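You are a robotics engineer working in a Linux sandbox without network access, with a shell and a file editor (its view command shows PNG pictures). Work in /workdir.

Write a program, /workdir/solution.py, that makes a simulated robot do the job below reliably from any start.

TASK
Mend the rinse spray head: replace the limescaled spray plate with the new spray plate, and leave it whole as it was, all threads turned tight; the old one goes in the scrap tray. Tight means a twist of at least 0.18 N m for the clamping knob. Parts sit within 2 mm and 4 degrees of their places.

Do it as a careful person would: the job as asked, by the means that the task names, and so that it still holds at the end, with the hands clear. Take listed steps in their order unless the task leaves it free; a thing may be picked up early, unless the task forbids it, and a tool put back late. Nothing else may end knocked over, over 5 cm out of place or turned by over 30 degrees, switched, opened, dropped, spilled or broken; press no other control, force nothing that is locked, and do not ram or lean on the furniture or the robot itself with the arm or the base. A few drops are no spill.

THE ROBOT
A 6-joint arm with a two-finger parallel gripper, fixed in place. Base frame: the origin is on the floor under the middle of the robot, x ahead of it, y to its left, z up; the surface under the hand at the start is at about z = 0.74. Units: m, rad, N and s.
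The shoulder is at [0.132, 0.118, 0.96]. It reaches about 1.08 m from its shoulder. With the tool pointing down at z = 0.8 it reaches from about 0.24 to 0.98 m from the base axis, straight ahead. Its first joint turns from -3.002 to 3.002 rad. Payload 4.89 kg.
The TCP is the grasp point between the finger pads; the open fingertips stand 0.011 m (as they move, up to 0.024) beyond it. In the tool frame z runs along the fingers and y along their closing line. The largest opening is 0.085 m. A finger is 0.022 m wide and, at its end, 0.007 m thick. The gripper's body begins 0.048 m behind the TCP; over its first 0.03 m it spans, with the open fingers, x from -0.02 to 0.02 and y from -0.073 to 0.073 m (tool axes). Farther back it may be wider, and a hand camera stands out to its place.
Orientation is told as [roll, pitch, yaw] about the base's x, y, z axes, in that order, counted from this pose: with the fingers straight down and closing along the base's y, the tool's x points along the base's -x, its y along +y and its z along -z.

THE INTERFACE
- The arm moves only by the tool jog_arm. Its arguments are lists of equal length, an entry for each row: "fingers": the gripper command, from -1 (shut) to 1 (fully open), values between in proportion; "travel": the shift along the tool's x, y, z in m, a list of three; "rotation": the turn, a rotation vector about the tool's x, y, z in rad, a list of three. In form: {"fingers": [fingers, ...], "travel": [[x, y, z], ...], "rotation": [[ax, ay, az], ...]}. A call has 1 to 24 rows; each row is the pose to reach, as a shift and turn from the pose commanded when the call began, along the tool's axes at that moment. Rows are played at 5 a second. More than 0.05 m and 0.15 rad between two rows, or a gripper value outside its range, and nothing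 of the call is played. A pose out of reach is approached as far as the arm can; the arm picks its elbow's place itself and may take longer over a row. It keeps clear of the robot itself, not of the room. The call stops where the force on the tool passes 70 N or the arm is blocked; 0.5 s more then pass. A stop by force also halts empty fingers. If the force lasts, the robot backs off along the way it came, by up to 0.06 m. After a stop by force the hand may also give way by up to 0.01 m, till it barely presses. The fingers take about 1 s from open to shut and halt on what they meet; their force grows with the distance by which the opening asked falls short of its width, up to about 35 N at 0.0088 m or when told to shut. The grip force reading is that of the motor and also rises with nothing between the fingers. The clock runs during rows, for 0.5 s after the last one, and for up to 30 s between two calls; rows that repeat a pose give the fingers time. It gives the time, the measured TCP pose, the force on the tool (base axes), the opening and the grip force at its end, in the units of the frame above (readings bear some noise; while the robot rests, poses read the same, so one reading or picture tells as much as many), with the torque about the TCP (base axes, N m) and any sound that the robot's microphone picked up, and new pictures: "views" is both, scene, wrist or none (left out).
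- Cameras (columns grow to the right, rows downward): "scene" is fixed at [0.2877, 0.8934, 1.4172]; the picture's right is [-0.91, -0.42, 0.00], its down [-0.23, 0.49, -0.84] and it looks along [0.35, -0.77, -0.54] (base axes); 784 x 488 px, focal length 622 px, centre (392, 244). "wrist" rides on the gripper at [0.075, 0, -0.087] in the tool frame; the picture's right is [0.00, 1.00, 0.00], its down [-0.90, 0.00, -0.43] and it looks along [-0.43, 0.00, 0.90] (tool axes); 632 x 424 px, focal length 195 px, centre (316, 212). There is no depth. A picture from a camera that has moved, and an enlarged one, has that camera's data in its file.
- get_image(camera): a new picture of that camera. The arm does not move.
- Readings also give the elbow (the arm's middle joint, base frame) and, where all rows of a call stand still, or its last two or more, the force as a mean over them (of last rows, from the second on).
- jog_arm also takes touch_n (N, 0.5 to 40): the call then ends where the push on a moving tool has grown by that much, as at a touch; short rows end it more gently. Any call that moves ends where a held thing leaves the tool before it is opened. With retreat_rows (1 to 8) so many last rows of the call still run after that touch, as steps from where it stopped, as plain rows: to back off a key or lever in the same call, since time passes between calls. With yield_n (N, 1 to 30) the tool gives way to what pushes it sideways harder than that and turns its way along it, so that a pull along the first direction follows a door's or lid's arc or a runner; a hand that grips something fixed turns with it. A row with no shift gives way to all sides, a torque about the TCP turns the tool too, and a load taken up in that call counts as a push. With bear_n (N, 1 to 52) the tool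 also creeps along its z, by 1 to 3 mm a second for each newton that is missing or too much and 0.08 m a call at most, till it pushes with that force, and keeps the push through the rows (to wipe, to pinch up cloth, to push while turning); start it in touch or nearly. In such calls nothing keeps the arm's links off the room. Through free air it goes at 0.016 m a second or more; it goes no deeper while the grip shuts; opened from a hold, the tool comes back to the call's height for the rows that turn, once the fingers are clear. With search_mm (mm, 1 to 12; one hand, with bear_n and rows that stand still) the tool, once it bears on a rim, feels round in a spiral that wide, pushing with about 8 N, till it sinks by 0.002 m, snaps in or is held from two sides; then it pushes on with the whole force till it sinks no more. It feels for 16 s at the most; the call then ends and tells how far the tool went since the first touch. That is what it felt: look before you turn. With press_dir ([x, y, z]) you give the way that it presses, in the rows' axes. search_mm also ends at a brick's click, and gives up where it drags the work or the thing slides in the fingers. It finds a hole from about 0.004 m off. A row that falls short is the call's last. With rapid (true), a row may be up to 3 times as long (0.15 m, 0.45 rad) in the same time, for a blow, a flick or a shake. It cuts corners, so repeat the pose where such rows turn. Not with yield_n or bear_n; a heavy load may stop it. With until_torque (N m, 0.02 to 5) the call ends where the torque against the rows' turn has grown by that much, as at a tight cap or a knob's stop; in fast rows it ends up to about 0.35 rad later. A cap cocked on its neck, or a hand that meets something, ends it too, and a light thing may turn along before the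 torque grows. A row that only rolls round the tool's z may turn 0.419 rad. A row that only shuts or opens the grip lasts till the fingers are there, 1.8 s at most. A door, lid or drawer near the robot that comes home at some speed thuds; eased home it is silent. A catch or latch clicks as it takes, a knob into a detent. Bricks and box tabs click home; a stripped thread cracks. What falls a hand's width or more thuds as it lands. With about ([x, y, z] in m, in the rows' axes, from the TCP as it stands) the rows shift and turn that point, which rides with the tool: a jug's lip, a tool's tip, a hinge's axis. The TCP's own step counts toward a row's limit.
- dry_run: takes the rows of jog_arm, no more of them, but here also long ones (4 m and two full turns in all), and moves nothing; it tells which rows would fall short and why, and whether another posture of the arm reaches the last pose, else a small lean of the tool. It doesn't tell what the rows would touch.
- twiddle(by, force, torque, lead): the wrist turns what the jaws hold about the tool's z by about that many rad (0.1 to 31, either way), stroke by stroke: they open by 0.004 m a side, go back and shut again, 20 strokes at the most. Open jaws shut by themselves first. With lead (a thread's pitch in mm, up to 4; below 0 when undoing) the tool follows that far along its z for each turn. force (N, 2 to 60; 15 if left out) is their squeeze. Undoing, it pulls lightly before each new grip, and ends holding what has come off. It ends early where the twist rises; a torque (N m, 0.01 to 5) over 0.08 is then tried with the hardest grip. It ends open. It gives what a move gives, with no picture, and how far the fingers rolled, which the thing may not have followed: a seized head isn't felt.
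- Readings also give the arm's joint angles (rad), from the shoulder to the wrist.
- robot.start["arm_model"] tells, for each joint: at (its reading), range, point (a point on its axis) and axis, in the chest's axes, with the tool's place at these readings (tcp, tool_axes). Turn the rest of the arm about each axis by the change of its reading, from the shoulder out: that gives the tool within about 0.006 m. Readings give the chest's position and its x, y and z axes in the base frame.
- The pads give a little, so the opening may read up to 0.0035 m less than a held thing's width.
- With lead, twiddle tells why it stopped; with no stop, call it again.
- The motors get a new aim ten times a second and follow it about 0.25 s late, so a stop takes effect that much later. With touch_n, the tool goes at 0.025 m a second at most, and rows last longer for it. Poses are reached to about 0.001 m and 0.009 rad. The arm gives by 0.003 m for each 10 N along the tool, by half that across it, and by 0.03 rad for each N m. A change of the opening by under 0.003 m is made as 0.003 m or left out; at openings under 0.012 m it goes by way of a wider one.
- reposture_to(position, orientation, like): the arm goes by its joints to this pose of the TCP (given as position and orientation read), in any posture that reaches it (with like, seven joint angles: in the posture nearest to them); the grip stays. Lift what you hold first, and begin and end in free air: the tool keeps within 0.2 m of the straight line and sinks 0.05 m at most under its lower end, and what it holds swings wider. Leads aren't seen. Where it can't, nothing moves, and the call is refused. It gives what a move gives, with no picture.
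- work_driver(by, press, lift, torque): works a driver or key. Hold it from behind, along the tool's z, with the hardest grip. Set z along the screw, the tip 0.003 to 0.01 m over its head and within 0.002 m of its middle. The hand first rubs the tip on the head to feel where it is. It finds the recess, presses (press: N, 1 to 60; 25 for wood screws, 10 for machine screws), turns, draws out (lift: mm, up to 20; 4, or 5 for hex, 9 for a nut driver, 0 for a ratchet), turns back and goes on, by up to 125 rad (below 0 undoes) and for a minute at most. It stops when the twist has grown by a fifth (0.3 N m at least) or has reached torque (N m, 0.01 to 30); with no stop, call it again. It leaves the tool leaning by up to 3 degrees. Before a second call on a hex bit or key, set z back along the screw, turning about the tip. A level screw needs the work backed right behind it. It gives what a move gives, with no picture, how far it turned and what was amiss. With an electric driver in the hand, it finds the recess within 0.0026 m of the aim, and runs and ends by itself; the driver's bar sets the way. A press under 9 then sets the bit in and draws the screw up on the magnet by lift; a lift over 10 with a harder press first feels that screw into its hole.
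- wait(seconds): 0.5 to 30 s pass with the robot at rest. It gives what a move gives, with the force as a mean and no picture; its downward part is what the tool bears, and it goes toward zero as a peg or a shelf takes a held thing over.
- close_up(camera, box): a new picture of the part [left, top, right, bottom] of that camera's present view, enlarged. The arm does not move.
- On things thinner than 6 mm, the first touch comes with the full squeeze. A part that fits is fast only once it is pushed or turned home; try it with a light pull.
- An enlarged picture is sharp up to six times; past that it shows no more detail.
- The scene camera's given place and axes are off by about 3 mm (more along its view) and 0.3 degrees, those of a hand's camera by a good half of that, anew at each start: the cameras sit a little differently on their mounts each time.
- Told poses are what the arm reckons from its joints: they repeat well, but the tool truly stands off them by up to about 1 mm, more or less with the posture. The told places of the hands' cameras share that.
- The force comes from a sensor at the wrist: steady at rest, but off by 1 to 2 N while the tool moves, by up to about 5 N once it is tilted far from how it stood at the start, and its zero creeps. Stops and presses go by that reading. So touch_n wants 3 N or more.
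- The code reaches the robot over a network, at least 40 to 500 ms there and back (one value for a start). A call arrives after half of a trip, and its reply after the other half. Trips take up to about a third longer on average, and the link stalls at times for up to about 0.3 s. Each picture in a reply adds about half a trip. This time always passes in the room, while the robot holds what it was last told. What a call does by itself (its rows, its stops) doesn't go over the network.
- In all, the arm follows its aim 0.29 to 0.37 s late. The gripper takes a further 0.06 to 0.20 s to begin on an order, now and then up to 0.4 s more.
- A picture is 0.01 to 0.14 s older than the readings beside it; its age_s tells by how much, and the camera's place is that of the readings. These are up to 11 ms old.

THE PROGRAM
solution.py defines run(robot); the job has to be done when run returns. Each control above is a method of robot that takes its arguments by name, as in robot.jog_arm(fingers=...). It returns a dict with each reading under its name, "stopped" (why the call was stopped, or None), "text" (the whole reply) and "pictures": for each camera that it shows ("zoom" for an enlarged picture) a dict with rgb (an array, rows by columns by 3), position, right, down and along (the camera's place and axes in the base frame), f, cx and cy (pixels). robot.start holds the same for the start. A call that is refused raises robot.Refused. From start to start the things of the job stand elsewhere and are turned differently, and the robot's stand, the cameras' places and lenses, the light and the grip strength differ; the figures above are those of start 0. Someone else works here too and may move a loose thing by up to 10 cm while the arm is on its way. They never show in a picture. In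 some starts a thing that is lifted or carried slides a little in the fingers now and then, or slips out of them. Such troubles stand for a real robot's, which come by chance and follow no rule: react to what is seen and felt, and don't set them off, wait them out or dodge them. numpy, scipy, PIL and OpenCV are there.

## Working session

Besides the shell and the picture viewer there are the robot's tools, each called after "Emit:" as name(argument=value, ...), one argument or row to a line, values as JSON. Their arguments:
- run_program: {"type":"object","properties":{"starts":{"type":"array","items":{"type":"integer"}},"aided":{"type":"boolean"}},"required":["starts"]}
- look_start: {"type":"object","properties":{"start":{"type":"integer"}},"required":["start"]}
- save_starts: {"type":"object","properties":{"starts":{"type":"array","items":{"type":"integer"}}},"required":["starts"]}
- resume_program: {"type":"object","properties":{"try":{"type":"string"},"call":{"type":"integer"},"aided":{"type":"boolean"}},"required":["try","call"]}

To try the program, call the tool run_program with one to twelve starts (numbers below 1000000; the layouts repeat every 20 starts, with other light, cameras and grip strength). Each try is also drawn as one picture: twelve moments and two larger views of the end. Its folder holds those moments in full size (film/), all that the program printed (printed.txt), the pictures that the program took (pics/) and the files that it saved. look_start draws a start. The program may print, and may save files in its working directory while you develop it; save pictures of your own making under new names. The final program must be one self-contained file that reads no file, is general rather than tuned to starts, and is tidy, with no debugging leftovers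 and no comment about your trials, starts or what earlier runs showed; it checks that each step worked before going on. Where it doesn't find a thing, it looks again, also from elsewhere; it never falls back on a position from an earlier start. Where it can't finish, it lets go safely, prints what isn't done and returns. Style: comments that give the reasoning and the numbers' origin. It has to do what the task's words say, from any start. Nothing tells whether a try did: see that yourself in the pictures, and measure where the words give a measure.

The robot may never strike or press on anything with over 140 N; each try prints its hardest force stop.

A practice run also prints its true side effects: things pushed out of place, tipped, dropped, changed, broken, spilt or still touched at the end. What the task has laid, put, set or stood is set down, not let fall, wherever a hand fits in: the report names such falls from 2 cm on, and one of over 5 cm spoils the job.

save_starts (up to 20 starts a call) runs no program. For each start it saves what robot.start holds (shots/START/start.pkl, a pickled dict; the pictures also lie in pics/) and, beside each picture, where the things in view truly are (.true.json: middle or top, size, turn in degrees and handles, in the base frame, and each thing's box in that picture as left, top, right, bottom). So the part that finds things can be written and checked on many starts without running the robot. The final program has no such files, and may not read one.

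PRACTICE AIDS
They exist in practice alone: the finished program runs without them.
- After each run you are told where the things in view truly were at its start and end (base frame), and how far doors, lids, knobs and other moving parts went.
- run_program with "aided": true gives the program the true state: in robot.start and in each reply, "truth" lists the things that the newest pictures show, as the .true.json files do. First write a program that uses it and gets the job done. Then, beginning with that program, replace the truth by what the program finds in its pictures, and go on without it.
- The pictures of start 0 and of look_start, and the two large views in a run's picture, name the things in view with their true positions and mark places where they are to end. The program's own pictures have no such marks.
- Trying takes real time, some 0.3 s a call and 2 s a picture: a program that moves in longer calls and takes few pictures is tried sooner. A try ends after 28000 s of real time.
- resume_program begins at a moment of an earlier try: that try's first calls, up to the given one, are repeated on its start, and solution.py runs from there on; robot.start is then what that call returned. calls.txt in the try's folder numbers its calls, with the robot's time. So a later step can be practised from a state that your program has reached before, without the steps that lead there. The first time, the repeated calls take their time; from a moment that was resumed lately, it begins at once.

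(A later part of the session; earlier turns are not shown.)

```bash
cd /workdir; cat src/e_job.py | head -420
```

```text
# ---------------------------------------------------------------- the job

PITCH = 0.001           # the stud is M6, right-handed
THREAD = 0.006          # the knob rises six turns before it is free
TIGHT = 0.18            # N m, from the task
AIMED_TWIST = 0.26      # N m; well over TIGHT, and under the 0.3 or so that a weak grip can pass on
FALLEN = 0.3            # tilt from which a part counts as fallen over
PLAY = 0.012            # opening over a part's width; the fingers are aimed to about 1 mm
LOW = 0.036             # a load this high clears tray and parts by 1 cm, and can't fall the task's 5 cm
OFF_THE_STUD = {"speed": 0.025, "touch_n": 15}      # a part that jams is not forced
LOOKOUT = 0.33          # TCP over the table; the fingers then clear the leaflet's 0.265
LOOKOUTS = [(0.0, 0.0), (-0.1, 0.0), (0.0, 0.1), (0.0, -0.1), (0.1, 0.0)]       # from the head
ATTEMPTS = 8            # for each step; a part may slip several times in a row


class Setback(Exception):
    """A step went wrong, but may be tried again."""


class Failure(Exception):
    """The job can't be finished."""


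class Job:
    def __init__(self, robot):
        self.robot = robot
        self.hand = Hand(robot)
        self.head = UP * NOMINAL_TABLE      # where the head's axis meets the table
        self.table = None
        self.spins = {}                     # how guard and plate are turned on the head
        self.places = {}                    # where each part was last seen
        self.held = None                    # the part in the fingers
        self.grip = None                    # and its pose in the tool's frame

    # ------------------------------------------------------------ moving

    def go(self, to, yaw=None, lean=None, **options):
        """A move through free air, slower with a load, which has to end where it was meant to."""
        options.setdefault("speed", 0.1 if self.held else 0.2)
        stopped = self.hand.move(to, yaw, lean, **options)
        self.check_hold()
        if stopped:
            raise Setback(f"the arm {stopped}")

    def check_hold(self):
        if self.held and not self.hand.holds(self.held.width):
            part, self.held = self.held, None
            self.places.pop(part.name, None)
            raise Setback(f"the {part.name} has slipped out of the fingers")

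    @property
    def travel_height(self):
        """Fingers and load reach up to 4 cm from the TCP, so here they pass 1 cm over the head."""
        return self.head[2] + HEAD_TOP + 0.05

    def withdraw(self, **options):
        if self.hand.aim.origin[2] < self.travel_height - 0.004:
            self.go(np.array([*self.hand.aim.origin[:2], self.travel_height]), **options)

    def travel(self, to, yaw, lean=0.0):
        """Up, across and down again."""
        self.withdraw()
        if to[2] < self.travel_height - 0.02:
            self.go(np.array([*to[:2], self.travel_height]), yaw, lean)
        self.go(to, yaw, lean)

    def hover(self, over, height, yaw):
        """Go over a point for a look, or as near to it as the arm reaches."""
        points = [np.array([*over[:2] * share, height]) for share in np.linspace(1, 0.7, 16)]
        self.travel(next((to for to in points if self.hand.reaches(Pose(to, attitude(yaw)), yaw)), points[0]), yaw)

    def camera_to(self, over, height, swing=0.0):
        """Bring the hand camera over a point, with the TCP at a height over the table."""
        yaw = self.hand.mid_yaw(over) + swing
        self.hover(over - attitude(yaw) @ self.hand.lens_on_tool.origin, self.head[2] + height, yaw)

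    def grip_pose(self, part, pose, yaw, lean=0.0):
        """The tool's pose for taking a part. Leaning dips a corner of each finger, so a standing
        part is then taken nearer that corner. A fallen one is taken with the pads' middle on its
        waist, as far as the ground allows."""
        axes, dip = attitude(yaw, lean), HALF_FINGER * abs(np.sin(lean))
        if part.tips is None:
            tips = pose.place(UP * part.waist) + HALF_FINGER * axes[:, 2]
            tips[2] = max(tips[2], lowest(part, pose) + 0.003 + dip)
        else:
            aside = np.clip(0.015 * lean, -0.006, 0.006) * axes[:, 0] * [1, 1, 0]
            tips = pose.origin + UP * (part.tips + dip) - aside
        return Pose(tips - axes[:, 2] * tip_length(part.width), axes)

    def plan(self, part, pose, leans=(0.0,)):
        """The yaw and lean for the hand at a part, and the room they leave. Once there are 4 mm,
        more room is weighed against a turn of the wrist, against leaning, and for a fallen part
        against the tilt that it will keep when it is put down."""
        waist, mid = pose.place(UP * part.waist), self.hand.mid_yaw(pose.origin)
        points = np.zeros((0, 3)) if self.is_on_stud(waist) else self.table.obstacles(waist, part.radius)
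        swings = np.linspace(-2.6, 2.6, 27)
        if FALLEN < pose.tilt < np.pi - FALLEN:     # the fingers have to close square to the bore
            swings = wrap(np.arctan2(pose.axes[1, 2], pose.axes[0, 2]) - mid + np.array([0, np.pi]))
        choices = []
        for yaw, lean in product(mid + swings, leans):
            tool = self.grip_pose(part, pose, yaw, lean)
            if self.held:
                tool = Pose(self.tcp_for(pose.origin, yaw), tool.axes)
            above = Pose(np.array([*tool.origin[:2], self.travel_height]), tool.axes)
            room = clearance(tool, part.width + PLAY, points) if self.hand.reaches(above, yaw) else -1.0
            needed = righting_lean(tool.relative(pose))
            cost = 0.001 * abs(yaw - mid) + 0.02 * abs(lean) + 0.06 * abs(needed - np.clip(needed, *LEAN_RANGE))
            choices.append((min(room, 0.004), min(room, 0.012) - cost, yaw, lean, room))
        return max(choices)[2:]

    # ------------------------------------------------------------ seeing

    def is_on_stud(self, origin):
        return np.linalg.norm((origin - self.head)[:2]) < 0.012 and origin[2] > self.head[2] + 0.1

    def seat(self, part):
        return Pose.upright(self.head + UP * SEAT[part.name], self.spins.get(part.name, 0.0))

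    def look_around(self):
        """Take a wide picture and enter it in the map of the table."""
        view = self.hand.look()
        view.hidden.append(self.head + solid([(0.03, 0.0), (0.03, HEAD_TOP)]))
        if self.held:
            padded = self.held.body[:, None] + box(*[(-0.004, 0.004)] * 3)     # it may have slid
            view.hidden.append(self.hand.pose.carry(self.grip).place(padded.reshape(-1, 3)))
        self.table.update(view)
        return view

    def survey(self, offset):
        """Two pictures from one point, since the fingers hide a part of each."""
        for swing in (-0.9, 0.9):
            self.camera_to(self.head + [*offset, 0], LOOKOUT, swing)
            self.look_around()

    def measure(self, part, guess, reach, slack=None, sure=SURE):
        """The part's pose from a close-up, or None if it is not within `reach` of the guess.
        Without `slack` it may lie any way up."""
        view = self.hand.look_closely(guess.place(part.body), reach + 0.004)
        if slack is None:
            pose, share = fit_any_way(view, part, guess, reach)
        else:
            pose, share = fit(view, part, guess, reach, slack)
        if part.colour in PLATE_COLOURS:
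            # The two plates differ in colour alone. Glare can wash out most of the limescale's.
            face = view.colours(pose.place(solid([(radius, 0.004) for radius in (0.011, 0.014, 0.017, 0.02)])))
            share *= (np.mean(face == Colour.TAN) > 0.12) == (part.colour == Colour.TAN)
        return pose if share >= sure else None

    def inspect(self, part, guess):
        """Go over a place and see whether the part is there, standing or fallen."""
        self.hand.opening = part.width + PLAY
        self.hover(guess.origin, self.travel_height, self.plan(part, guess)[0])
        self.look_around()
        nearer = [spot for spot in self.table.candidates(part) if np.linalg.norm(spot - guess.origin) < 0.04]
        return self.measure(part, Pose((nearer or [guess.origin])[0], guess.axes), 0.012)

    def guesses(self, part):
        """Where it was last seen, then whatever a fresh look from each lookout suggests."""
        if part.name in self.places:
            yield self.places.pop(part.name)
        for offset in LOOKOUTS:
            self.survey(offset)
            yield from map(Pose.upright, self.table.candidates(part))
            if offset == LOOKOUTS[0] and part is not KNOB:
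                yield self.seat(part)

    def find(self, part):
        for guess in self.guesses(part):
            pose = self.inspect(part, guess)
            if pose is not None:
                if pose.tilt < FALLEN:
                    self.places[part.name] = pose
                return pose
        raise Failure(f"the {part.name} was not found")

    def find_tray(self):
        """The tray's pose and sides. It counts as found once both sides have their length."""
        for offset in LOOKOUTS:
            for _ in range(3):      # a tray that is cut off by the picture's edge is looked at again
                cells = self.table.tray_cells()
                if not cells.any():
                    break
                guess = self.table.grid[cells].mean(axis=0)
                self.camera_to(guess, 0.26)
                outline = tray_outline(self.look_around(), guess)
                if outline and np.abs(np.sort(outline[1]) - TRAY_SIDES).max() < 0.012:
                    return outline
            self.survey(offset)
        raise Failure("the scrap tray was not found")

    def head_guesses(self):
        """From the scene camera first; then from both cameras, with the arm in other places."""
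        yield from head_candidates(View(self.robot.start["pictures"]["scene"]))
        for bearing in (0.0, 0.8, -0.8):
            self.camera_to(0.6 * np.array([np.cos(bearing), np.sin(bearing), 0.0]), LOOKOUT + 0.1)
            yield from head_candidates(self.hand.look())
            yield from head_candidates(View(self.robot.get_image(camera="scene")["pictures"]["scene"]))

    def find_head(self):
        self.go(np.array([*self.hand.aim.origin[:2], max(self.hand.height, NOMINAL_TABLE + LOOKOUT + 0.04)]))
        for guess in self.head_guesses():
            self.camera_to(guess, LOOKOUT)
            nearer = [spot for spot in head_candidates(self.hand.look()) if np.linalg.norm(spot - guess) < 0.08]
            rough = Pose.upright((nearer or [guess])[0] + UP * SEAT[GUARD.name])
            pose = self.measure(CLAMPED_GUARD, rough, 0.012, UPRIGHT)
            if pose is not None:
                self.head = pose.origin - UP * SEAT[GUARD.name]
                return
        raise Failure("the spray head was not found")

    def feel_top(self):
        """The height of whatever is topmost on the head's axis, felt with shut fingers."""
        self.hand.opening = 0.0
        self.travel(self.head + UP * (HEAD_TOP + 0.022 + tip_length(0)), self.hand.mid_yaw(self.head))
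        if not self.hand.move_to_height(self.head[2] + HEAD_TOP - 0.02 + tip_length(0), **GENTLY):
            raise Failure("the head's top was not felt where it was seen")
        top = self.hand.height - tip_length(0)
        self.go(self.hand.aim.origin + UP * 0.012)
        return top

    def measure_head(self):
        """Find the head's axis and the hand camera's true place together. Seen from four sides,
        an error of the camera turns with the hand while the head stays, so the two come apart."""
        self.head = np.array([*self.head[:2], self.feel_top() - HEAD_TOP])
        self.hand.opening = FULL_OPENING        # the fingers then pass beside the guard, out of the view
        views = []
        for swing in (0.75, 2.25, -0.75, -2.25):
            self.go(self.head + UP * (HEAD_TOP + 0.029), self.hand.mid_yaw(self.head) + swing)
            views.append(self.hand.look_closely(self.seat(GUARD).place(GUARD.body)))
        effects = np.vstack([np.hstack([np.eye(3)[:, :2], -view.told.axes]) for view in views])
        for slack in (UPRIGHT, UPRIGHT, STANDING):
            poses, shares = zip(*(fit(view, CLAMPED_GUARD, self.seat(GUARD), 0.007, slack) for view in views))
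            misses = np.concatenate([pose.origin - self.seat(GUARD).origin for pose in poses])
            change = np.linalg.lstsq(effects, misses, rcond=None)[0]
            self.head = self.head + [*change[:2], 0]
            self.hand.mount = self.hand.mount + change[2:]
            for view in views:
                view.remount(self.hand.mount)
        if min(shares) < SURE or np.abs(effects @ change - misses).max() > 0.001:
            raise Setback("the close-ups of the head disagree")
        spin = np.angle(np.mean([np.exp(3j * pose.spin) for pose in poses])) / 3
        # On the head as it stands, a row of the plate's jets lies square to a spoke of the guard.
        self.spins = {GUARD.name: spin, NEW_PLATE.name: spin + np.pi / 2}
        self.places = {part.name: self.seat(part) for part in (KNOB, GUARD, OLD_PLATE)}

    def measure_grip(self):
        """See how the part sits in the fingers now; returns whether it could be made out."""
        tool = self.hand.pose
        guess = tool.carry(self.grip)
        view = self.hand.look_closely(guess.place(self.held.body), 0.014)
        pose, share = fit(view, self.held, guess, 0.008, LOOSE)
        if share < SURE:        # it may have swung round between the pads
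            swings = np.outer(np.radians(np.arange(-180, 180, 15)), tool.axes[:, 1])
            pose, share = fit_best(view, self.held, [pivoted(self.held, guess, swing) for swing in swings], 0.012)
        if share >= SURE:
            self.grip = tool.relative(pose)
        return share >= SURE

    # ------------------------------------------------------------ taking

    def take(self, part):
        if part is KNOB and self.is_on_stud(self.places.get(KNOB.name, self.seat(KNOB)).origin):
            top = self.feel_top()
            if top > self.head[2] + (STUD_TIP + HEAD_TOP) / 2:      # else it was the bare stud
                return self.unscrew(top - KNOB.height)
            self.places.pop(KNOB.name, None)
        self.pick(part)

    def pick(self, part):
        """Take up a loose part. One that is hemmed in is first drawn clear. One that has fallen
        over is taken across its waist and put down as far upright as the hand can lean. It then
        settles on its next face, so two such turns right one that lies upside down."""
        barred = np.full(3, np.inf)     # where the fingers last failed to get down to it
        bore = np.zeros(3)              # where its bore pointed when it was last put down
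        for _ in range(8):
            pose = self.find(part)
            if part is GUARD and pose.axes[:, 2] @ bore < -0.8:     # on its side, it looks alike either way round
                pose = pivoted(part, pose, UP * np.pi)
            if pose.tilt < FALLEN:
                taken, leans = part, (0.0, 0.2, -0.2, 0.4, -0.4)
            else:
                print(f"The {part.name} lies tilted by {np.degrees(pose.tilt):.0f} degrees; setting it up.")
                taken, leans = part._replace(width=2 * part.radius, tips=None), np.linspace(*LEAN_RANGE, 11)
            yaw, lean, room = self.plan(taken, pose, leans)
            if room < -0.002 or np.linalg.norm(pose.origin - barred) < 0.004:
                self.draw_clear(part, pose)
            elif not self.grasp(taken, pose, yaw, lean):
                barred = pose.origin
            elif taken is part:
                return
            else:
                self.park()
                bore = self.hand.pose.axes @ self.grip.axes[:, 2] * [1, 1, 0]
        raise Setback(f"the {part.name} could not be taken upright")

    def grasp(self, part, pose, yaw, lean):
        """Take and lift a part; returns False if the fingers meet something on the way down."""
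        self.hand.opening = part.width + PLAY
        # A last look with the fingertips still over anything that may have been moved meanwhile.
        self.travel(self.grip_pose(part, pose, yaw, lean).origin + UP * 0.04, yaw, lean)
        # From there it may prove to lie the other way round, or be partly hidden.
        pose = (self.measure(part, pose, 0.008, LOOSE)
                or self.measure(part, pivoted(part, pose, UP * np.pi), 0.008, LOOSE)
                or self.measure(part, pose, 0.001, LOOSE, sure=0.33))
        if pose is None:
            self.places.pop(part.name, None)
            raise Setback(f"the {part.name} is no longer where it was seen")
        pose = Pose(pose.origin + UP * max(0.0, self.head[2] - lowest(part, pose)), pose.axes)
        tool = self.grip_pose(part, pose, yaw, lean)
        self.go(tool.origin + UP * 0.03)
        if self.hand.move(tool.origin, **GENTLY) and self.hand.height > tool.origin[2] + 0.002:
            return False
        # 9 mm short of the width give the full squeeze, and the pads yield 4 mm. Shutting further,
        # fingers that miss would grow into the table.
        self.hand.set_opening(part.width - 0.013)
        self.hold(part, pose)
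        return True

    def draw_clear(self, part, pose):
        """Press the shut fingers lightly on a part and draw it 2 cm away from what is next to it."""
        self.places.pop(part.name, None)
        waist, top = pose.place(UP * part.waist), pose.place(part.body)[:, 2].max()
        if self.is_on_stud(waist):
            raise Setback(f"the fingers did not get down to the {part.name}")
        print(f"The {part.name} is hemmed in; drawing it clear.")
        gaps = (waist - self.table.obstacles(waist, part.radius)) * [1, 1, 0]
        away = np.sum(gaps / np.linalg.norm(gaps, axis=1, keepdims=True) ** 5, axis=0)
        touch, at = part._replace(width=0.0, tips=0.0), Pose.upright([*waist[:2], top])
        yaw, lean, _ = self.plan(touch, at, (0.0, 0.3, -0.3))
        self.withdraw()
        self.hand.opening = 0.0
        self.travel(self.grip_pose(touch, at, yaw, lean).origin + UP * 0.015, yaw, lean)
        if self.hand.move(self.hand.aim.origin - UP * 0.04, **GENTLY):
            self.hand.move(self.hand.aim.origin + 0.02 * away / np.linalg.norm(away), speed=0.02, bear_n=4)
        self.withdraw()

    def hold(self, part, pose):
        """Check the grip on a part that stands at `pose`, and lift it."""
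        if not self.hand.holds(part.width):
            raise Setback(f"the fingers did not close on the {part.name}")
        self.held, self.grip = part, self.hand.pose.relative(pose)
        self.grip.origin[1] = 0.0       # the fingers centre it
        if self.is_on_stud(pose.origin):
            self.withdraw(**OFF_THE_STUD)
        else:
            self.go(self.hand.aim.origin + UP * LOW, speed=0.06)

    def grip_knob(self, underside, wrist):
        """Take the knob on the stud anew, with the last joint at the given angle."""
        self.hand.set_opening(KNOB.width + PLAY)
        self.hand.roll(wrist - self.hand.wrist)
        knob = Pose.upright([*self.head[:2], underside])
        self.go(self.grip_pose(KNOB, knob, self.hand.yaw).origin, lean=0.0, speed=0.03)
        self.hand.set_opening(0.0)
        if not self.hand.holds(KNOB.width):
            raise Setback("the fingers did not close on the clamping knob")

    def knob_is_free(self):
        """A light pull: does the knob come along? If its thread holds, the arm gives 1.2 mm at most."""
        before = self.hand.height
        self.hand.move(self.hand.aim.origin + UP * 0.004, speed=0.005, touch_n=4)
        return self.hand.height - before > 0.0014

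    def unscrew(self, underside):
        """Strokes over the wrist's whole range; the pads let the knob rise by its 0.9 mm each time."""
        for _ in range(10):     # seven are needed
            self.grip_knob(underside, WRIST_LIMIT)
            self.hand.roll(-2 * WRIST_LIMIT)
            underside += PITCH * WRIST_LIMIT / np.pi
            if self.knob_is_free():
                tips = self.hand.height - tip_length(KNOB.width)
                return self.hold(KNOB, Pose.upright([*self.head[:2], tips - KNOB.tips]))
        raise Setback("the clamping knob did not come off")

    # ------------------------------------------------------------ putting

    def level_lean(self):
        """The lean of the hand that holds the part most nearly level. The knob is to be turned
        about the tool's own axis, so for it up to 2 degrees are left out."""
        lean = righting_lean(self.grip)
        return 0.0 if self.held is KNOB and abs(lean) < 0.04 else np.clip(lean, *LEAN_RANGE)

    def tcp_for(self, point, yaw):
        """Where the TCP has to be for the held part to stand on a point."""
        pose = Pose(np.zeros(3), attitude(yaw, self.level_lean())).carry(self.grip)
        return point - [*pose.origin[:2], lowest(self.held, pose)]

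    def carry_over(self, spot, yaw, height=0.06):
        """From 6 cm the camera sees most of the spot past the load."""
        self.travel(self.tcp_for(spot + UP * height, yaw), yaw, self.level_lean())

    def way_is_clear(self, start, first_yaw, end, yaw):
        """Whether the arm reaches all of a straight way, with hand and load 5 mm clear of everything."""
        points = self.table.obstacles(end, -np.inf)
        for share in np.linspace(0, 1, 12):
            turned = first_yaw + share * (yaw - first_yaw)
            tool = Pose(start + share * (end - start), attitude(turned, self.level_lean()))
            load = tool.carry(self.grip)
            beside = points[points[:, 2] > lowest(self.held, load) - 0.005] - load.origin
            room = min(clearance(tool, self.held.width, points), np.hypot(*beside.T[:2]).min() - self.held.radius)
            if room < 0.005 or not self.hand.reaches(tool, turned):
                return False
        return True

    def carry_in_low(self, spot, yaw):
        """Bring the held part over the tray from the side, so that it can't drop into it from high up.
        It comes down over the nearest bare table that is wholly beside the tray and has a clear way."""
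        here, end = self.hand.aim.origin, self.tcp_for(spot + UP * LOW, yaw)
        if here[2] > end[2] + 0.01 or not self.way_is_clear(here, self.hand.yaw, end, yaw):
            shifts = sorted(circle(0.12, 0.0, 24)[0], key=lambda shift: np.linalg.norm(end + shift - here))
            starts = (end + shift for shift in shifts if self.table.is_free(spot + shift, self.held.radius + 0.008)
                      and self.way_is_clear(end + shift, yaw, end, yaw))
            self.travel(next(starts, end), yaw, self.level_lean())
        self.go(end, yaw, self.level_lean())

    def gap_under(self, height):
        """How far the held part, or a fingertip if that is lower, stands over a height."""
        tool = self.hand.pose
```

```bash
cd /workdir; cat src/e_job.py | tail -n +421; cat harness.py
```

```text
        tips = tool.place(box((-HALF_FINGER, HALF_FINGER), (0.0,), (tip_length(self.held.width),)))
        return min(lowest(self.held, tool.carry(self.grip)), *tips[:, 2]) - height

    def release(self):
        part, self.held = self.held, None
        pose = self.hand.pose.carry(self.grip)
        if pose.tilt > FALLEN:      # it will topple, so only the place is worth keeping
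            pose = Pose.upright([*pose.origin[:2], lowest(part, pose)])
        self.places[part.name] = pose
        self.hand.set_opening(part.width + PLAY)
        self.withdraw(speed=0.1)

    def set_down(self, spots, carry, is_clear, gap=0.008):
        """Set the held part on the first spot that leaves the hand room. Returns False, still holding
        it, if a last look finds the spot taken or it touches more than `gap` over the spot."""
        part = self.held
        self.measure_grip()
        plans = [(spot, *self.plan(part, Pose.upright(spot), (self.level_lean(),))) for spot in spots]
        spot, yaw, _, room = max(plans, key=lambda plan: min(plan[3], 0.012), default=(None, 0, 0, -1.0))
        if room < -0.002:
            raise Setback(f"there is no room to put down the {part.name}")
        carry(spot, yaw)
        self.look_around()
        if not is_clear(spot):
            return False
        self.measure_grip()
        self.go(self.tcp_for(spot + UP * 0.03, yaw), yaw, self.level_lean())
        touched = self.hand.move(self.tcp_for(spot - UP * 0.006, yaw), **GENTLY)
        self.check_hold()
        if not touched or self.gap_under(spot[2]) > gap:
            return False
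        bore = self.hand.pose.axes @ self.grip.axes[:, 2]
        if part.colour in PLATE_COLOURS and bore[2] < 0.45:
            # Let go on its edge, a plate falls towards its hub unless it leans 10 degrees the other
            # way. Pressed on the table and drawn back, it swings between the pads by 2 degrees a mm.
            self.hand.move(self.hand.aim.origin - 0.02 * bore * [1, 1, 0], speed=0.005, bear_n=20,
                           press_dir=(-UP @ self.hand.aim.axes).tolist())
            self.hand.move(self.hand.aim.origin + UP * 0.007)      # what the arm gave under that push
        self.release()
        self.look_around()
        if part.tips is not None and self.measure(part, Pose.upright(spot), 0.008, STANDING) is None:
            raise Setback(f"the {part.name} does not stand where it was put")
        return True

    def park(self):
        def is_free(spot):
            return self.table.is_free(spot, self.held.radius + 0.008)

        for gap in (0.008, 0.008, 0.02):    # if it touches early everywhere, it hangs lower than it seems
            self.withdraw()
            if self.set_down(self.table.free_spots(), self.carry_over, is_free, gap):
                return
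        raise Setback("no free place was found on the table")

    def scrap(self):
        def in_tray(spot):
            return self.table.tray_cells()[self.table.distance(spot) < OLD_PLATE.radius + 0.008].all()

        for _ in range(3):
            middle = self.find_tray()[0].origin + UP * TRAY_FLOOR
            if not self.held:
                self.take(OLD_PLATE)
            if self.set_down([middle], self.carry_in_low, in_tray):
                return
        raise Setback("the way into the scrap tray was not clear")

    def stud_yaw(self):
        """The yaw that turns the held part as it belongs; for the knob, one with a full stroke ahead."""
        mid = self.hand.mid_yaw(self.head)
        if self.held is KNOB:
            return mid + WRIST_LIMIT - 0.1
        spin = Pose(0, attitude(mid, self.level_lean()) @ self.grip.axes).spin
        swing = wrap(self.spins[self.held.name] - spin)
        return mid + (swing if self.held is GUARD and abs(swing) < 2.5 else wrap(swing, self.held.period))

    def thread_on(self, rest):
        """Lower the held part over the stud until its underside is at `rest` over the table, to
        within the 1.2 mm that its height in the fingers is known to."""
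        self.withdraw()
        self.measure_grip()
        self.carry_over(self.head, self.stud_yaw(), STUD_TIP + 0.01)
        for _ in range(3):
            if not self.measure_grip():
                raise Setback(f"the {self.held.name} can't be made out in the fingers")
            if self.held is KNOB and (self.level_lean() or abs(self.grip.origin[0]) > 0.0018):
                raise Setback("the clamping knob is not in line with the wrist")
            yaw = self.stud_yaw()
            self.go(self.tcp_for(self.head + UP * (STUD_TIP + 0.008), yaw), yaw, self.level_lean())
            self.hand.move(self.tcp_for(self.head + UP * (rest - 0.004), yaw), **GENTLY)
            # It may catch twice: on the stud's tip, and the guard's skirt on the plate's edge.
            for _ in range(3):
                self.check_hold()
                if self.gap_under(self.head[2] + rest) > 0.0012:
                    self.measure_grip()
                if self.gap_under(self.head[2] + rest) <= 0.0012:
                    return
                self.hand.stay(rows=6, bear_n=6, search_mm=3)
            self.withdraw(**OFF_THE_STUD)
        raise Setback(f"the {self.held.name} did not go onto the stud")

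    def check_seat(self, part):
        """The task allows 2 mm and 4 degrees; the rest is left for the error of measuring."""
        seat = self.seat(part)
        pose = self.measure(part, seat, 0.004, LOOSE)
        if pose is None or np.linalg.norm(pose.origin - seat.origin) > 0.0017 or pose.tilt > np.radians(3):
            raise Setback(f"the {part.name} is not on its seat")
        if abs(wrap(pose.spin - seat.spin, part.period)) > np.radians(3):
            raise Setback(f"the {part.name} is not turned as it was")

    def mount(self):
        part = self.held
        self.thread_on(SEAT[part.name])
        self.release()
        self.check_seat(part)

    def screw_on(self):
        """Run the knob down, which takes under 0.04 N m, until twice that tells of its seat."""
        self.start_thread()
        self.held, self.places[KNOB.name] = None, self.seat(KNOB)
        seat = self.seat(KNOB).origin[2]
        underside = seat + THREAD
        for _ in range(11):     # six strokes are needed
            underside = max(seat, underside - PITCH * WRIST_LIMIT / np.pi)
            self.grip_knob(underside, -WRIST_LIMIT)
            if self.hand.roll(2 * WRIST_LIMIT, until_torque=0.08):
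                # It may only be tightened if it has run all the way down, not if it is cocked.
                self.hand.set_opening(KNOB.width + PLAY)
                self.withdraw()
                underside = self.feel_top() - KNOB.height
                if abs(underside - seat) < 0.0012 and self.tighten():
                    return
        raise Setback("the clamping knob does not run down and get tight")

    def start_thread(self):
        """Turn the knob under a light push until a pull no longer lifts it."""
        for _ in range(3):
            self.thread_on(SEAT[KNOB.name] + THREAD)
            self.hand.roll(WRIST_LIMIT - self.hand.wrist, step=0.34, bear_n=5)
            if not self.knob_is_free():
                return
        raise Setback("the clamping knob does not catch its thread")

    def tighten(self):
        """Turn on in steps of about 0.03 N m. The pads relax within a second, so the twist is read
        right after each step. Readings scatter by 0.05 N m, so four are averaged, and that mean
        lags the true twist. Returns whether the knob is surely tight."""
        zero = self.hand.twist
        self.grip_knob(self.seat(KNOB).origin[2], -1.0)
        readings, best = [0.0] * 3, 0.0
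        while best < AIMED_TWIST and len(readings) < 30:
            self.hand.roll(0.06)
            readings.append(self.hand.twist - zero)
            best = max(best, np.mean(readings[-4:]))
        self.hand.set_opening(KNOB.width + PLAY)
        self.withdraw()
        return best > TIGHT + 0.03

    # ------------------------------------------------------------ the steps

    def recover(self):
        """After a setback: empty the hand, and draw it back."""
        if self.held:
            self.park()
        else:
            self.hand.set_opening(min(FULL_OPENING, max(self.hand.width, 0.018) + 0.015))
            self.hand.move_to_height(max(self.hand.height, self.travel_height), speed=0.1)

    def persist(self, step):
        for attempt in range(ATTEMPTS):
            try:
                if attempt:
                    self.recover()
                return step()
            except (Setback, self.robot.Refused) as setback:
                print(f"Setback: {setback}.")
        raise Failure(f"{ATTEMPTS} attempts did not succeed")

    def bring(self, part, put):
        self.take(part)
        put()

    def prepare(self):
        self.find_head()
        self.measure_head()
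        self.table = Table(self.head)
        self.survey(LOOKOUTS[0])

    def check_tray(self):
        """The tray is loose, so see at the end that the old plate still lies in it."""
        plate = self.find(OLD_PLATE)
        tray, sides = self.find_tray()
        if np.any(np.abs(tray.local(plate.origin)[:2]) > sides / 2 - OLD_PLATE.radius):
            self.scrap()

    def steps(self):
        return [("find and measure the spray head", self.prepare),
                ("take off the clamping knob", lambda: self.bring(KNOB, self.park)),
                ("take off the spray guard", lambda: self.bring(GUARD, self.park)),
                ("lay the limescaled plate in the scrap tray", self.scrap),
                ("fit the new spray plate", lambda: self.bring(NEW_PLATE, self.mount)),
                ("put the spray guard back", lambda: self.bring(GUARD, self.mount)),
                ("screw the clamping knob tight", lambda: self.bring(KNOB, self.screw_on)),
                ("check the scrap tray", self.check_tray)]

    def leave(self):
        """End with an empty hand, high over the work."""
        try:
            self.recover()
        except (Setback, self.robot.Refused):
            if self.held:       # no proper place was found, so it is lowered until it rests on something
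                self.hand.move_to_height(self.head[2], **GENTLY)
            self.held = None
            self.recover()
        self.hand.opening = FULL_OPENING
        self.hand.move_to_height(max(self.hand.height, self.head[2] + LOOKOUT))


def run(robot):
    job = Job(robot)
    steps = job.steps()
    try:
        while steps:
            job.persist(steps[0][1])
            steps.pop(0)
        print("The spray head is mended.")
    except Failure as reason:
        print(f"Stopped: {reason}. Not done: {'; '.join(name for name, _ in steps)}.")
    finally:
        job.leave()

# ======== development harness (not part of the final program)
import pickle as _pk, sys as _sys
LIMIT=650
class _Spy:
    def __init__(s,robot):
        s._r=robot; s.start=robot.start; s.Refused=robot.Refused; s.log=[]; s.last=robot.start; s.truth={}; s._t(robot.start); s.n=0; s.notes=[]
    def _t(s,r):
        for x in r.get('truth') or []:
            if 'centre' in x or x['name'] not in s.truth or 'centre' not in s.truth[x['name']]: s.truth[x['name']]=x
    def __getattr__(s,name):
        f=getattr(s._r,name)
        def g(**kw):
            if s.n>=LIMIT: raise SystemExit('call limit')
            r=f(**kw); s._t(r); s.n+=1
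            if r.get('position') is not None: s.last=r
            fr=_sys._getframe(1); st=[]
            while fr:
                if type(fr.f_locals.get('self')).__name__=='Job' and fr.f_code.co_name not in('persist','<lambda>','go'): st.append(fr.f_code.co_name+(':'+fr.f_locals['part'].name[:5] if fr.f_code.co_name=='bring' else ''))
                fr=fr.f_back
            e=dict(n=s.n,call=name,tag='/'.join(st[::-1]),opt={k:v for k,v in kw.items() if k not in('travel','rotation','fingers')},
                   now={k:s.last.get(k) for k in('clock','position','orientation','wrist_force','ft_torque','width','grasp_force','joint angles')},
                   stopped=r.get('stopped'),text=r.get('text'),truth={k:dict(v) for k,v in s.truth.items() if any(w in k for w in('spray','knob','scrap'))},
                   pics={k:{a:b for a,b in v.items() if a!='rgb'} for k,v in (r.get('pictures') or {}).items()},notes=[])
            if 'travel' in kw: e['last_row']=(kw['fingers'][-1],kw['travel'][-1],kw['rotation'][-1],len(kw['travel']))
            if s.n==1: e['start']=(s.start['position'],s.start['orientation'])
            if s.n==1: e['arm_model']=s.start.get('arm_model')
            s.log.append(e)
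            return r
        return g
_fit=fit
def fit(view,part,guess,reach,slack=STANDING):
    pose,q=_fit(view,part,guess,reach,slack)
    if SPY.log: SPY.log[-1]['notes'].append(('fit',part.name,pose.origin.tolist(),pose.axes.tolist(),float(q),guess.origin.tolist(),guess.axes.tolist(),reach,slack.tolist(),(view.told.local(view.camera.origin)).tolist()))
    return pose,q
_print=print
def print(*a):
    if not str(a[0]).startswith('The ') or 'mended' in a[0]: _print(SPY.n,*a)
    if SPY.log: SPY.log[-1]['notes'].append(('print',' '.join(map(str,a))))
_run=run
def run(robot):
    spy=_Spy(robot); globals()['SPY']=spy
    try: _run(spy)
    finally: _pk.dump(spy.log,open('log.pkl','wb'))
_plan=Job.plan
def _p(self,part,pose,leans=(0.0,)):
    r=_plan(self,part,pose,leans)
    if SPY.log: SPY.log[-1]['notes'].append(('plan',part.name,float(r[0]-self.hand.mid_yaw(pose.origin)),float(r[1]),float(r[2]),len(leans)))
    return r
Job.plan=_p
_fit_best=fit_best
def fit_best(view,part,guesses,reach):
    n=len(SPY.log[-1]['notes']); pose,q=_fit_best(view,part,guesses,reach); del SPY.log[-1]['notes'][n:]
    SPY.log[-1]['notes'].append(('fallen',part.name,pose.origin.tolist(),pose.axes.tolist(),float(q),[*guesses[0].place(UP*part.waist)[:2],lowest(part,guesses[0])],None,reach,None,(view.told.local(view.camera.origin)).tolist()))
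    return pose,q
```

```bash
cd /workdir; cat src/b_vision.py
```

```text
# ---------------------------------------------------------------- geometry

def turn(vector):
    return Rotation.from_rotvec(vector).as_matrix()


def wrap(angle, period=2 * np.pi):
    return (angle + period / 2) % period - period / 2


def circle(radius, z, count=48, centre=(0.0, 0.0)):
    """Points of a level circle and their outward directions."""
    angle = np.arange(count) * 2 * np.pi / count
    outward = np.stack([np.cos(angle), np.sin(angle), np.zeros(count)], axis=1)
    return outward * radius + [centre[0], centre[1], z], outward


def solid(profile, count=48):
    """Points on a solid of revolution, given as (radius, height) pairs."""
    return np.vstack([circle(radius, z, count)[0] for radius, z in profile])


class Pose(namedtuple("Pose", "origin axes")):
    @staticmethod
    def upright(origin, spin=0.0):
        return Pose(np.array(origin, float), turn(UP * spin))

    def place(self, points):
        return np.asarray(points) @ self.axes.T + self.origin

    def local(self, points):
        return (np.asarray(points) - self.origin) @ self.axes

    def carry(self, other):
        return Pose(self.place(other.origin), self.axes @ other.axes)

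    def relative(self, other):
        return Pose(self.local(other.origin), self.axes.T @ other.axes)

    @property
    def spin(self):
        return np.arctan2(self.axes[1, 0], self.axes[0, 0])

    @property
    def tilt(self):
        return np.arccos(np.clip(self.axes[2, 2], -1, 1))


# ---------------------------------------------------------------- pictures

Colour = IntEnum("Colour", "UNSEEN GREEN BLUE RED TAN DARK STEEL")


class View:
    """A picture with its camera. `mount` corrects the camera's told place, along its own axes."""

    def __init__(self, picture, mount=np.zeros(3), hidden=()):
        self.rgb = np.asarray(picture["rgb"], np.float32)
        self.told = Pose(np.array(picture["position"], float),
                         np.array([picture["right"], picture["down"], picture["along"]], float).T)
        self.f = picture["f"]
        self.centre = np.array([picture["cx"], picture["cy"]], float)
        self.size = np.array(self.rgb.shape[1::-1])
        self.hidden = list(hidden)      # convex bodies that stand in the way, as point sets
        self.channels = {}
        self.remount(mount)

    def remount(self, mount):
        self.camera = Pose(self.told.place(mount), self.told.axes)

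    def project(self, points):
        seen = self.camera.local(points)
        return self.centre + self.f * seen[..., :2] / np.maximum(seen[..., 2:], 1e-3)

    def pixels_per_metre(self, point):
        return self.f / self.camera.local(point)[2]

    def channel(self, name):
        """A measure of colour in grey levels. Being linear, it keeps a blurred edge in place."""
        if name not in self.channels:
            r, g, b = cv2.split(cv2.GaussianBlur(self.rgb, (0, 0), 0.8))
            self.channels[name] = {
                "green": lambda: g - np.maximum(r, b),
                "blue": lambda: b - np.maximum(r, g),
                "red": lambda: r - np.maximum(g, b),
                "tan": lambda: np.minimum(r, g) - b,
                "light": lambda: np.maximum(np.maximum(r, g), b),
            }[name]()
        return self.channels[name]

    def colours(self, points):
        """The colour seen at each point. Hues are taken as shares of the brightness, so that
        light and shade drop out; each limit is about half of what the thing itself shows."""
        light = self.channel("light")
        green, blue, red, tan = (self.channel(name) / (light + 10) for name in ("green", "blue", "red", "tan"))
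        table_light = np.median(light[green > 0.08]) if np.any(green > 0.08) else np.median(light)
        image = np.select([blue > 0.25, red > 0.3, light < 0.3 * table_light, green > 0.08,
                           light < 0.6 * table_light, tan > 0.15],
                          [Colour.BLUE, Colour.RED, Colour.DARK, Colour.GREEN, Colour.DARK, Colour.TAN],
                          Colour.STEEL)
        pixels = self.project(points)
        index = np.clip(pixels, 0, self.size - 1).astype(int)
        return np.where(self.shows(pixels), image[index[..., 1], index[..., 0]], Colour.UNSEEN)

    @staticmethod
    def sample(image, pixels):
        """Values between pixels; a pixel's middle lies half a step inside its corner."""
        return ndimage.map_coordinates(image, [pixels[..., 1] - 0.5, pixels[..., 0] - 0.5],
                                       order=1, mode="nearest")

    def shows(self, pixels, bodies=()):
        """Which pixels lie in the picture and behind none of the hiding bodies."""
        free = np.ones(self.rgb.shape[:2], np.uint8)
        for body in [*self.hidden, *bodies]:
            outline = np.clip(self.project(body), -2e4, 2e4).astype(np.int32)
            cv2.fillConvexPoly(free, cv2.convexHull(outline), 0)
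        inside = np.all((pixels >= 2) & (pixels < self.size - 2), axis=-1)
        index = np.clip(pixels, 0, self.size - 1).astype(int)
        return inside & (free[index[..., 1], index[..., 0]] > 0)


# ---------------------------------------------------------------- the parts

# An edge of a part: `channel` rises (sign +1) or falls (-1) along `outward`; sign 0 takes either.
# Without `outward`, the points are a convex body and the edge is its outline in the picture.
# `facing` is the least cosine between bore and line of sight at which it shows; below 0, it
# shows from underneath. `behind` lists the part's own bodies that may hide it.
Edge = namedtuple("Edge", "points outward channel sign facing behind", defaults=(0.0, ()))
ABOVE, BELOW = 0.15, -0.15      # a face is of no use within 9 degrees of edge-on

# `width` is where the fingers take the upright part and `tips` how high over its underside they
# end. `waist` is the height of its widest place. `period` is the turn after which its pattern
# repeats (None: no pattern is used). `falls` are the tilts, in degrees, at which it may come to
# rest on a flat top: on its side, on the edges of hub and disc, or upside down.
Part = namedtuple("Part", "name colour radius height width tips waist period falls body edges")


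def spoke_edges(z, facing):
    points, outward = [], []
    for spoke in range(3):
        axes = turn(UP * spoke * 2 * np.pi / 3)
        for side in (-1, 1):
            for radius in np.linspace(0.012, 0.024, 7):
                points.append(axes @ [radius, side * 0.002, z])
                outward.append(axes @ [0, side, 0])
    return Edge(np.array(points), np.array(outward), "blue", -1, facing)


def jet_edges():
    """The plate's jets: 18 on an outer and 12 on an inner ring, both starting on its x axis."""
    centres = np.vstack([circle(0.0201, 0.004, 18)[0], circle(0.0137, 0.004, 12)[0]])
    jets = [circle(0.001, 0.004, 4, centre) for centre in centres]
    return Edge(np.vstack([jet[0] for jet in jets]), np.vstack([jet[1] for jet in jets]),
                "light", 1, ABOVE, (PLATE_HUB,))


# The sizes are the parts' own, as scaled from close-ups.
KNOB_FLUTES = solid([(0.01385, 0.004), (0.01385, 0.017)])
KNOB_BUSH = solid([(0.007, 0.0), (0.007, 0.004)])      # of bright steel
GUARD_BODY = solid([(0.0295, 0.0), (0.0295, 0.0243), (0.028, 0.026)])
PLATE_DISC = solid([(0.0245, 0.0), (0.0245, 0.004)])
PLATE_HUB = solid([(0.0097, 0.004), (0.0097, 0.0165)])
PLATE_UNDERSIDE = [Edge(*circle(0.0245, 0.0), "light", 0, BELOW), Edge(*circle(0.0035, 0.0), "light", 1, BELOW)]

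KNOB = Part("clamping knob", Colour.DARK, 0.014, 0.017, 0.028, 0.004, 0.0105, None, (90, 180),
            np.vstack([KNOB_FLUTES, KNOB_BUSH]), [
    Edge(KNOB_FLUTES, None, "light", 1, behind=(KNOB_BUSH,)),
    Edge(*circle(0.0032, 0.017, 24), "light", 1, ABOVE),
    Edge(KNOB_BUSH, None, "green", 1, behind=(KNOB_FLUTES,)),
    Edge(*circle(0.007, 0.0, 48), "light", -1, -0.7)])
GUARD = Part("spray guard", Colour.BLUE, 0.0295, 0.026, 0.059, 0.007, 0.013, 2 * np.pi / 3, (90, 180),
             GUARD_BODY, [
    Edge(GUARD_BODY, None, "blue", -1),
    Edge(*circle(0.0257, 0.026, 72), "blue", 1, ABOVE),
    Edge(*circle(0.009, 0.026, 24), "blue", -1, ABOVE),
    Edge(*circle(0.0035, 0.026, 16), "blue", 1, ABOVE),
    spoke_edges(0.026, ABOVE),
    Edge(*circle(0.0265, 0.0, 72), "blue", 1, BELOW),
    Edge(*circle(0.009, 0.018, 24), "blue", -1, -0.7),      # deep inside, so only from near the axis
    Edge(*circle(0.0035, 0.018, 16), "blue", 1, -0.7)])
NEW_PLATE = Part("new spray plate", Colour.STEEL, 0.0245, 0.016, 0.018, 0.0062, 0.002, np.pi / 3, (143, 180),
                 np.vstack([PLATE_DISC, PLATE_HUB]), [
    Edge(*circle(0.0245, 0.004, 60), "light", 0, ABOVE, (PLATE_HUB,)),
    Edge(*circle(0.0035, 0.016, 20), "light", 0, ABOVE),
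    jet_edges(), *PLATE_UNDERSIDE,
    Edge(*circle(0.0245, 0.004, 60), "light", 0, BELOW, (solid([(0.025, 0.0)]),))])
OLD_PLATE = NEW_PLATE._replace(name="limescaled spray plate", colour=Colour.TAN, period=None, edges=[
    Edge(PLATE_DISC, None, "tan", -1),
    Edge(*circle(0.0035, 0.016, 20), "light", 0, ABOVE), *PLATE_UNDERSIDE])

PLATE_COLOURS = (OLD_PLATE.colour, NEW_PLATE.colour)
CLAMPED_GUARD = GUARD._replace(edges=[
    edge._replace(behind=(solid([(0.015, 0.026), (0.015, 0.044)]),)) for edge in GUARD.edges])

# Heights over the table of the parts' undersides on the assembled head, and of the stud's tip.
SEAT = {OLD_PLATE.name: 0.115, NEW_PLATE.name: 0.115, GUARD.name: 0.113, KNOB.name: 0.139}
STUD_TIP = 0.151
HEAD_TOP = SEAT[KNOB.name] + KNOB.height
# The head's outline as (radius, height): foot, lever, bowl, then guard and knob in their places.
HEAD_OUTLINE = [(0.058, 0.008), (0.044, 0.05), (0.034, 0.08), (0.03, 0.11), (0.03, 0.139), (0.014, HEAD_TOP)]
TRAY_SIDES = np.array([0.104, 0.132])   # over the rim
TRAY_RIM, TRAY_FLOOR = 0.025, 0.004     # heights over the table


# ---------------------------------------------------------------- fitting a part to a picture

SURE = 0.55             # share of a part's edges that must show; glare and shade take up to a third
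FAINTEST_EDGE = 5.0     # grey levels across an edge; the smoothed grain makes about 2


def outline(view, body, pose):
    """Points of a convex body spread evenly along its outline, and the outward directions there."""
    pixels = view.project(pose.place(body))
    ring = cv2.convexHull(np.float32(pixels), returnPoints=False)[:, 0]
    ring = np.append(ring, ring[0])
    sides = np.diff(pixels[ring], axis=0)
    ends = np.cumsum(np.hypot(*sides.T))
    count = int(np.clip(np.ptp(body[:, 0]) / 0.0004, 12, 72))      # small bodies weigh less
    places = (np.arange(count) + 0.5) / count * ends[-1]
    points = np.stack([np.interp(places, [0, *ends], column) for column in body[ring].T], axis=1)
    return points, sides[np.searchsorted(ends, places)][:, ::-1] * [1, -1]


def visible_edges(view, part, pose):
    """For each edge of the part: its visible points, their pixels and outward directions there."""
    for edge in part.edges:
        sight = pose.local(view.camera.origin) - edge.points.mean(axis=0)
        if np.sign(edge.facing) * sight[2] < abs(edge.facing) * np.linalg.norm(sight):
            continue
        if edge.outward is None:
            points, normal = outline(view, edge.points, pose)
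            pixels = view.project(pose.place(points))
        else:
            points, pixels = edge.points, view.project(pose.place(edge.points))
            tangent, away = (view.project(pose.place(points + 1e-4 * way)) - pixels
                             for way in (np.cross(UP, edge.outward), edge.outward))
            normal = tangent[:, ::-1] * [1, -1]
            normal *= np.sign(np.sum(normal * away, axis=1))[:, None]
        normal /= np.maximum(np.hypot(*normal.T), 1e-9)[:, None]
        keep = view.shows(pixels, [pose.place(body) for body in edge.behind])
        if keep.any():
            yield edge, points[keep], pixels[keep], normal[keep]


def edge_strength(view, edge, pixels, normal, half_step):
    image = view.channel(edge.channel)
    step = view.sample(image, pixels + normal * half_step) - view.sample(image, pixels - normal * half_step)
    return (step * edge.sign if edge.sign else np.abs(step)) / FAINTEST_EDGE


def align(view, part, poses, reach, pitch=0.0007):
    """Slide each pose level by up to `reach` to where the picture shows most of the part's edges,
    which brings it near enough for `refine`. Returns them, the best first. The usual pitch is
    under the jets' radius, so that no match is stepped over."""
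    span = np.arange(-reach, reach + 1e-6, pitch)
    shifts = np.stack([*np.meshgrid(span, span), np.zeros((len(span),) * 2)], axis=-1).reshape(-1, 3)
    results = []
    for pose in poses:
        half_step = max(1.0, 0.85 * pitch * view.pixels_per_metre(pose.origin))
        score, count = np.zeros(len(shifts)), 0
        for edge, points, _, normal in visible_edges(view, part, pose):
            pixels = view.project(pose.place(points) + shifts[:, None])
            score += np.clip(edge_strength(view, edge, pixels, normal, half_step) / 3, -0.5, 1).sum(axis=1)
            count += len(points)
        results.append((score.max() / max(count, 20), Pose(pose.origin + shifts[score.argmax()], pose.axes)))
    return [pose for _, pose in sorted(results, key=lambda result: -result[0])]


def match_edges(view, part, pose, reach):
    """Pair each visible edge point with the strongest step within `reach` across the edge."""
    scale = view.pixels_per_metre(pose.origin)
    offsets = np.linspace(-1, 1, 25) * max(reach * scale, 2.0)
    half_step = max(1.0, 0.0003 * scale)
    matches, expected = [], 0
    for edge, points, pixels, normal in visible_edges(view, part, pose):
        line = pixels + offsets[:, None, None] * normal
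        strength = edge_strength(view, edge, line, normal, half_step)
        peak = strength.argmax(axis=0)
        found = (strength.max(axis=0) > 1) & (peak > 0) & (peak < len(offsets) - 1)
        weight = np.maximum(strength - 0.7 * strength.max(axis=0), 1e-9)
        weight *= np.abs(offsets[:, None] - offsets[peak]) <= 2 * half_step
        shift = offsets @ weight / weight.sum(axis=0)
        matches.append((points[found], (pixels + shift[:, None] * normal)[found], normal[found]))
        expected += len(points)
    if not matches:
        return np.zeros((0, 3)), np.zeros((0, 2)), np.zeros((0, 2)), 0
    return (*(np.vstack(column) for column in zip(*matches)), expected)


def refine(view, part, pose, slack):
    """Least-squares fit of a part's edges, held near `pose` by `slack`. Returns the pose and the
    share of its edge points that the picture confirms."""
    noise = 0.00015     # scatter of single edge points
    scale = view.pixels_per_metre(pose.origin)

    def moved(x):
        x = x * slack
        return Pose(pose.origin + x[:3], turn(x[3:]) @ pose.axes)

    def misses(x, points, pixels, normal):
        return np.sum((view.project(moved(x).place(points)) - pixels) * normal, axis=1) / scale

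    def cost(x, *match):
        # Stray points count little; neighbouring points err alike, so all count as 30.
        error = misses(x, *match) / noise
        worth = min(1.0, 30 / max(len(error), 1))
        return np.concatenate([np.sign(error) * np.sqrt(2 * worth * np.log1p(error ** 2 / 2)), x])

    x = np.zeros(6)
    for reach in (0.002, 0.0014, 0.001, 0.0007, 0.0007):    # narrowed as the fit closes in
        *match, expected = match_edges(view, part, moved(x), reach)
        x = least_squares(cost, x, args=match, max_nfev=20).x
    confirmed = np.sum(np.abs(misses(x, *match)) < max(3 * noise, 1.0 / scale))
    return moved(x), confirmed / max(expected, 20)


# How far a guess may be off, as shifts along and turns about x, y and z.
STANDING = np.array([0.005, 0.005, 0.0003, 0.002, 0.002, 0.3])     # upright, at a known height
UPRIGHT = np.array([0.005, 0.005, 0.01, 0.002, 0.002, 0.3])        # upright, height unknown
LOOSE = np.array([0.005, 0.005, 0.01, 0.1, 0.1, 0.3])              # height and tilt unknown


def fit(view, part, guess, reach, slack=STANDING):
    """The pose of a part that lies within `reach` of `guess`, and the share of edges confirmed."""
    spins = np.arange(-part.period / 2, part.period / 2, np.radians(4)) if part.period else (0.0,)
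    # The round edges give the place whatever the spin; then the pattern gives the spin.
    rings = part._replace(edges=part.edges[:2] + [edge for edge in part.edges[2:] if edge.facing <= 0])
    rough = align(view, rings, [guess], reach)[0]
    turned = [Pose(rough.origin, rough.axes @ turn(UP * spin)) for spin in spins]
    return refine(view, part, align(view, part, turned, 0.0014)[0], slack)


def lowest(part, pose):
    return pose.place(part.body)[:, 2].min()


def resting(part, spot, tilt, bearing):
    """The pose of a part that touches the ground with its waist over a spot."""
    axes = turn(UP * bearing) @ turn([0, tilt, 0])
    pose = Pose(spot - axes[:, 2] * part.waist, axes)
    return Pose(pose.origin + UP * (spot[2] - lowest(part, pose)), axes)


def pivoted(part, pose, rotation):
    """A part's pose after a turn about its waist."""
    axes = turn(rotation) @ pose.axes
    return Pose(pose.place(UP * part.waist) - axes[:, 2] * part.waist, axes)


def fit_best(view, part, guesses, reach):
    """The best fit from several guesses; a coarse search picks the six that are worth refining."""
    return max((fit(view, part, pose, 0.002, LOOSE) for pose in align(view, part, guesses, reach, 0.0014)[:6]),
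               key=lambda result: result[1])


def fit_tilted(view, part, spot, reach, tilts):
    """The best fit of a part that lies near a spot, tilted any way by one of `tilts` (degrees)."""
    return fit_best(view, part, [
        resting(part, spot, tilt, bearing) for tilt in np.radians(tilts)
        for bearing in np.linspace(0, 2 * np.pi, int(24 * np.sin(tilt)) + 1, endpoint=False)], reach)


def fit_any_way(view, part, guess, reach):
    """Like `fit`, for a part that may also have fallen over, stand on something low or, failing
    all that, lean on something. Each case has to fit 0.04 better than the likelier one before it."""
    cases = [fit(view, part, guess, reach), fit_tilted(view, part, guess.origin, reach, part.falls),
             fit(view, part, guess, reach, UPRIGHT)]
    pose, share = cases[np.argmax([share - 0.04 * rank for rank, (_, share) in enumerate(cases)])]
    if share < SURE:
        return fit_tilted(view, part, guess.origin, reach, (12, 28, 45, 65, 100, 115, 130, 150, 165))
    return pose, share
```

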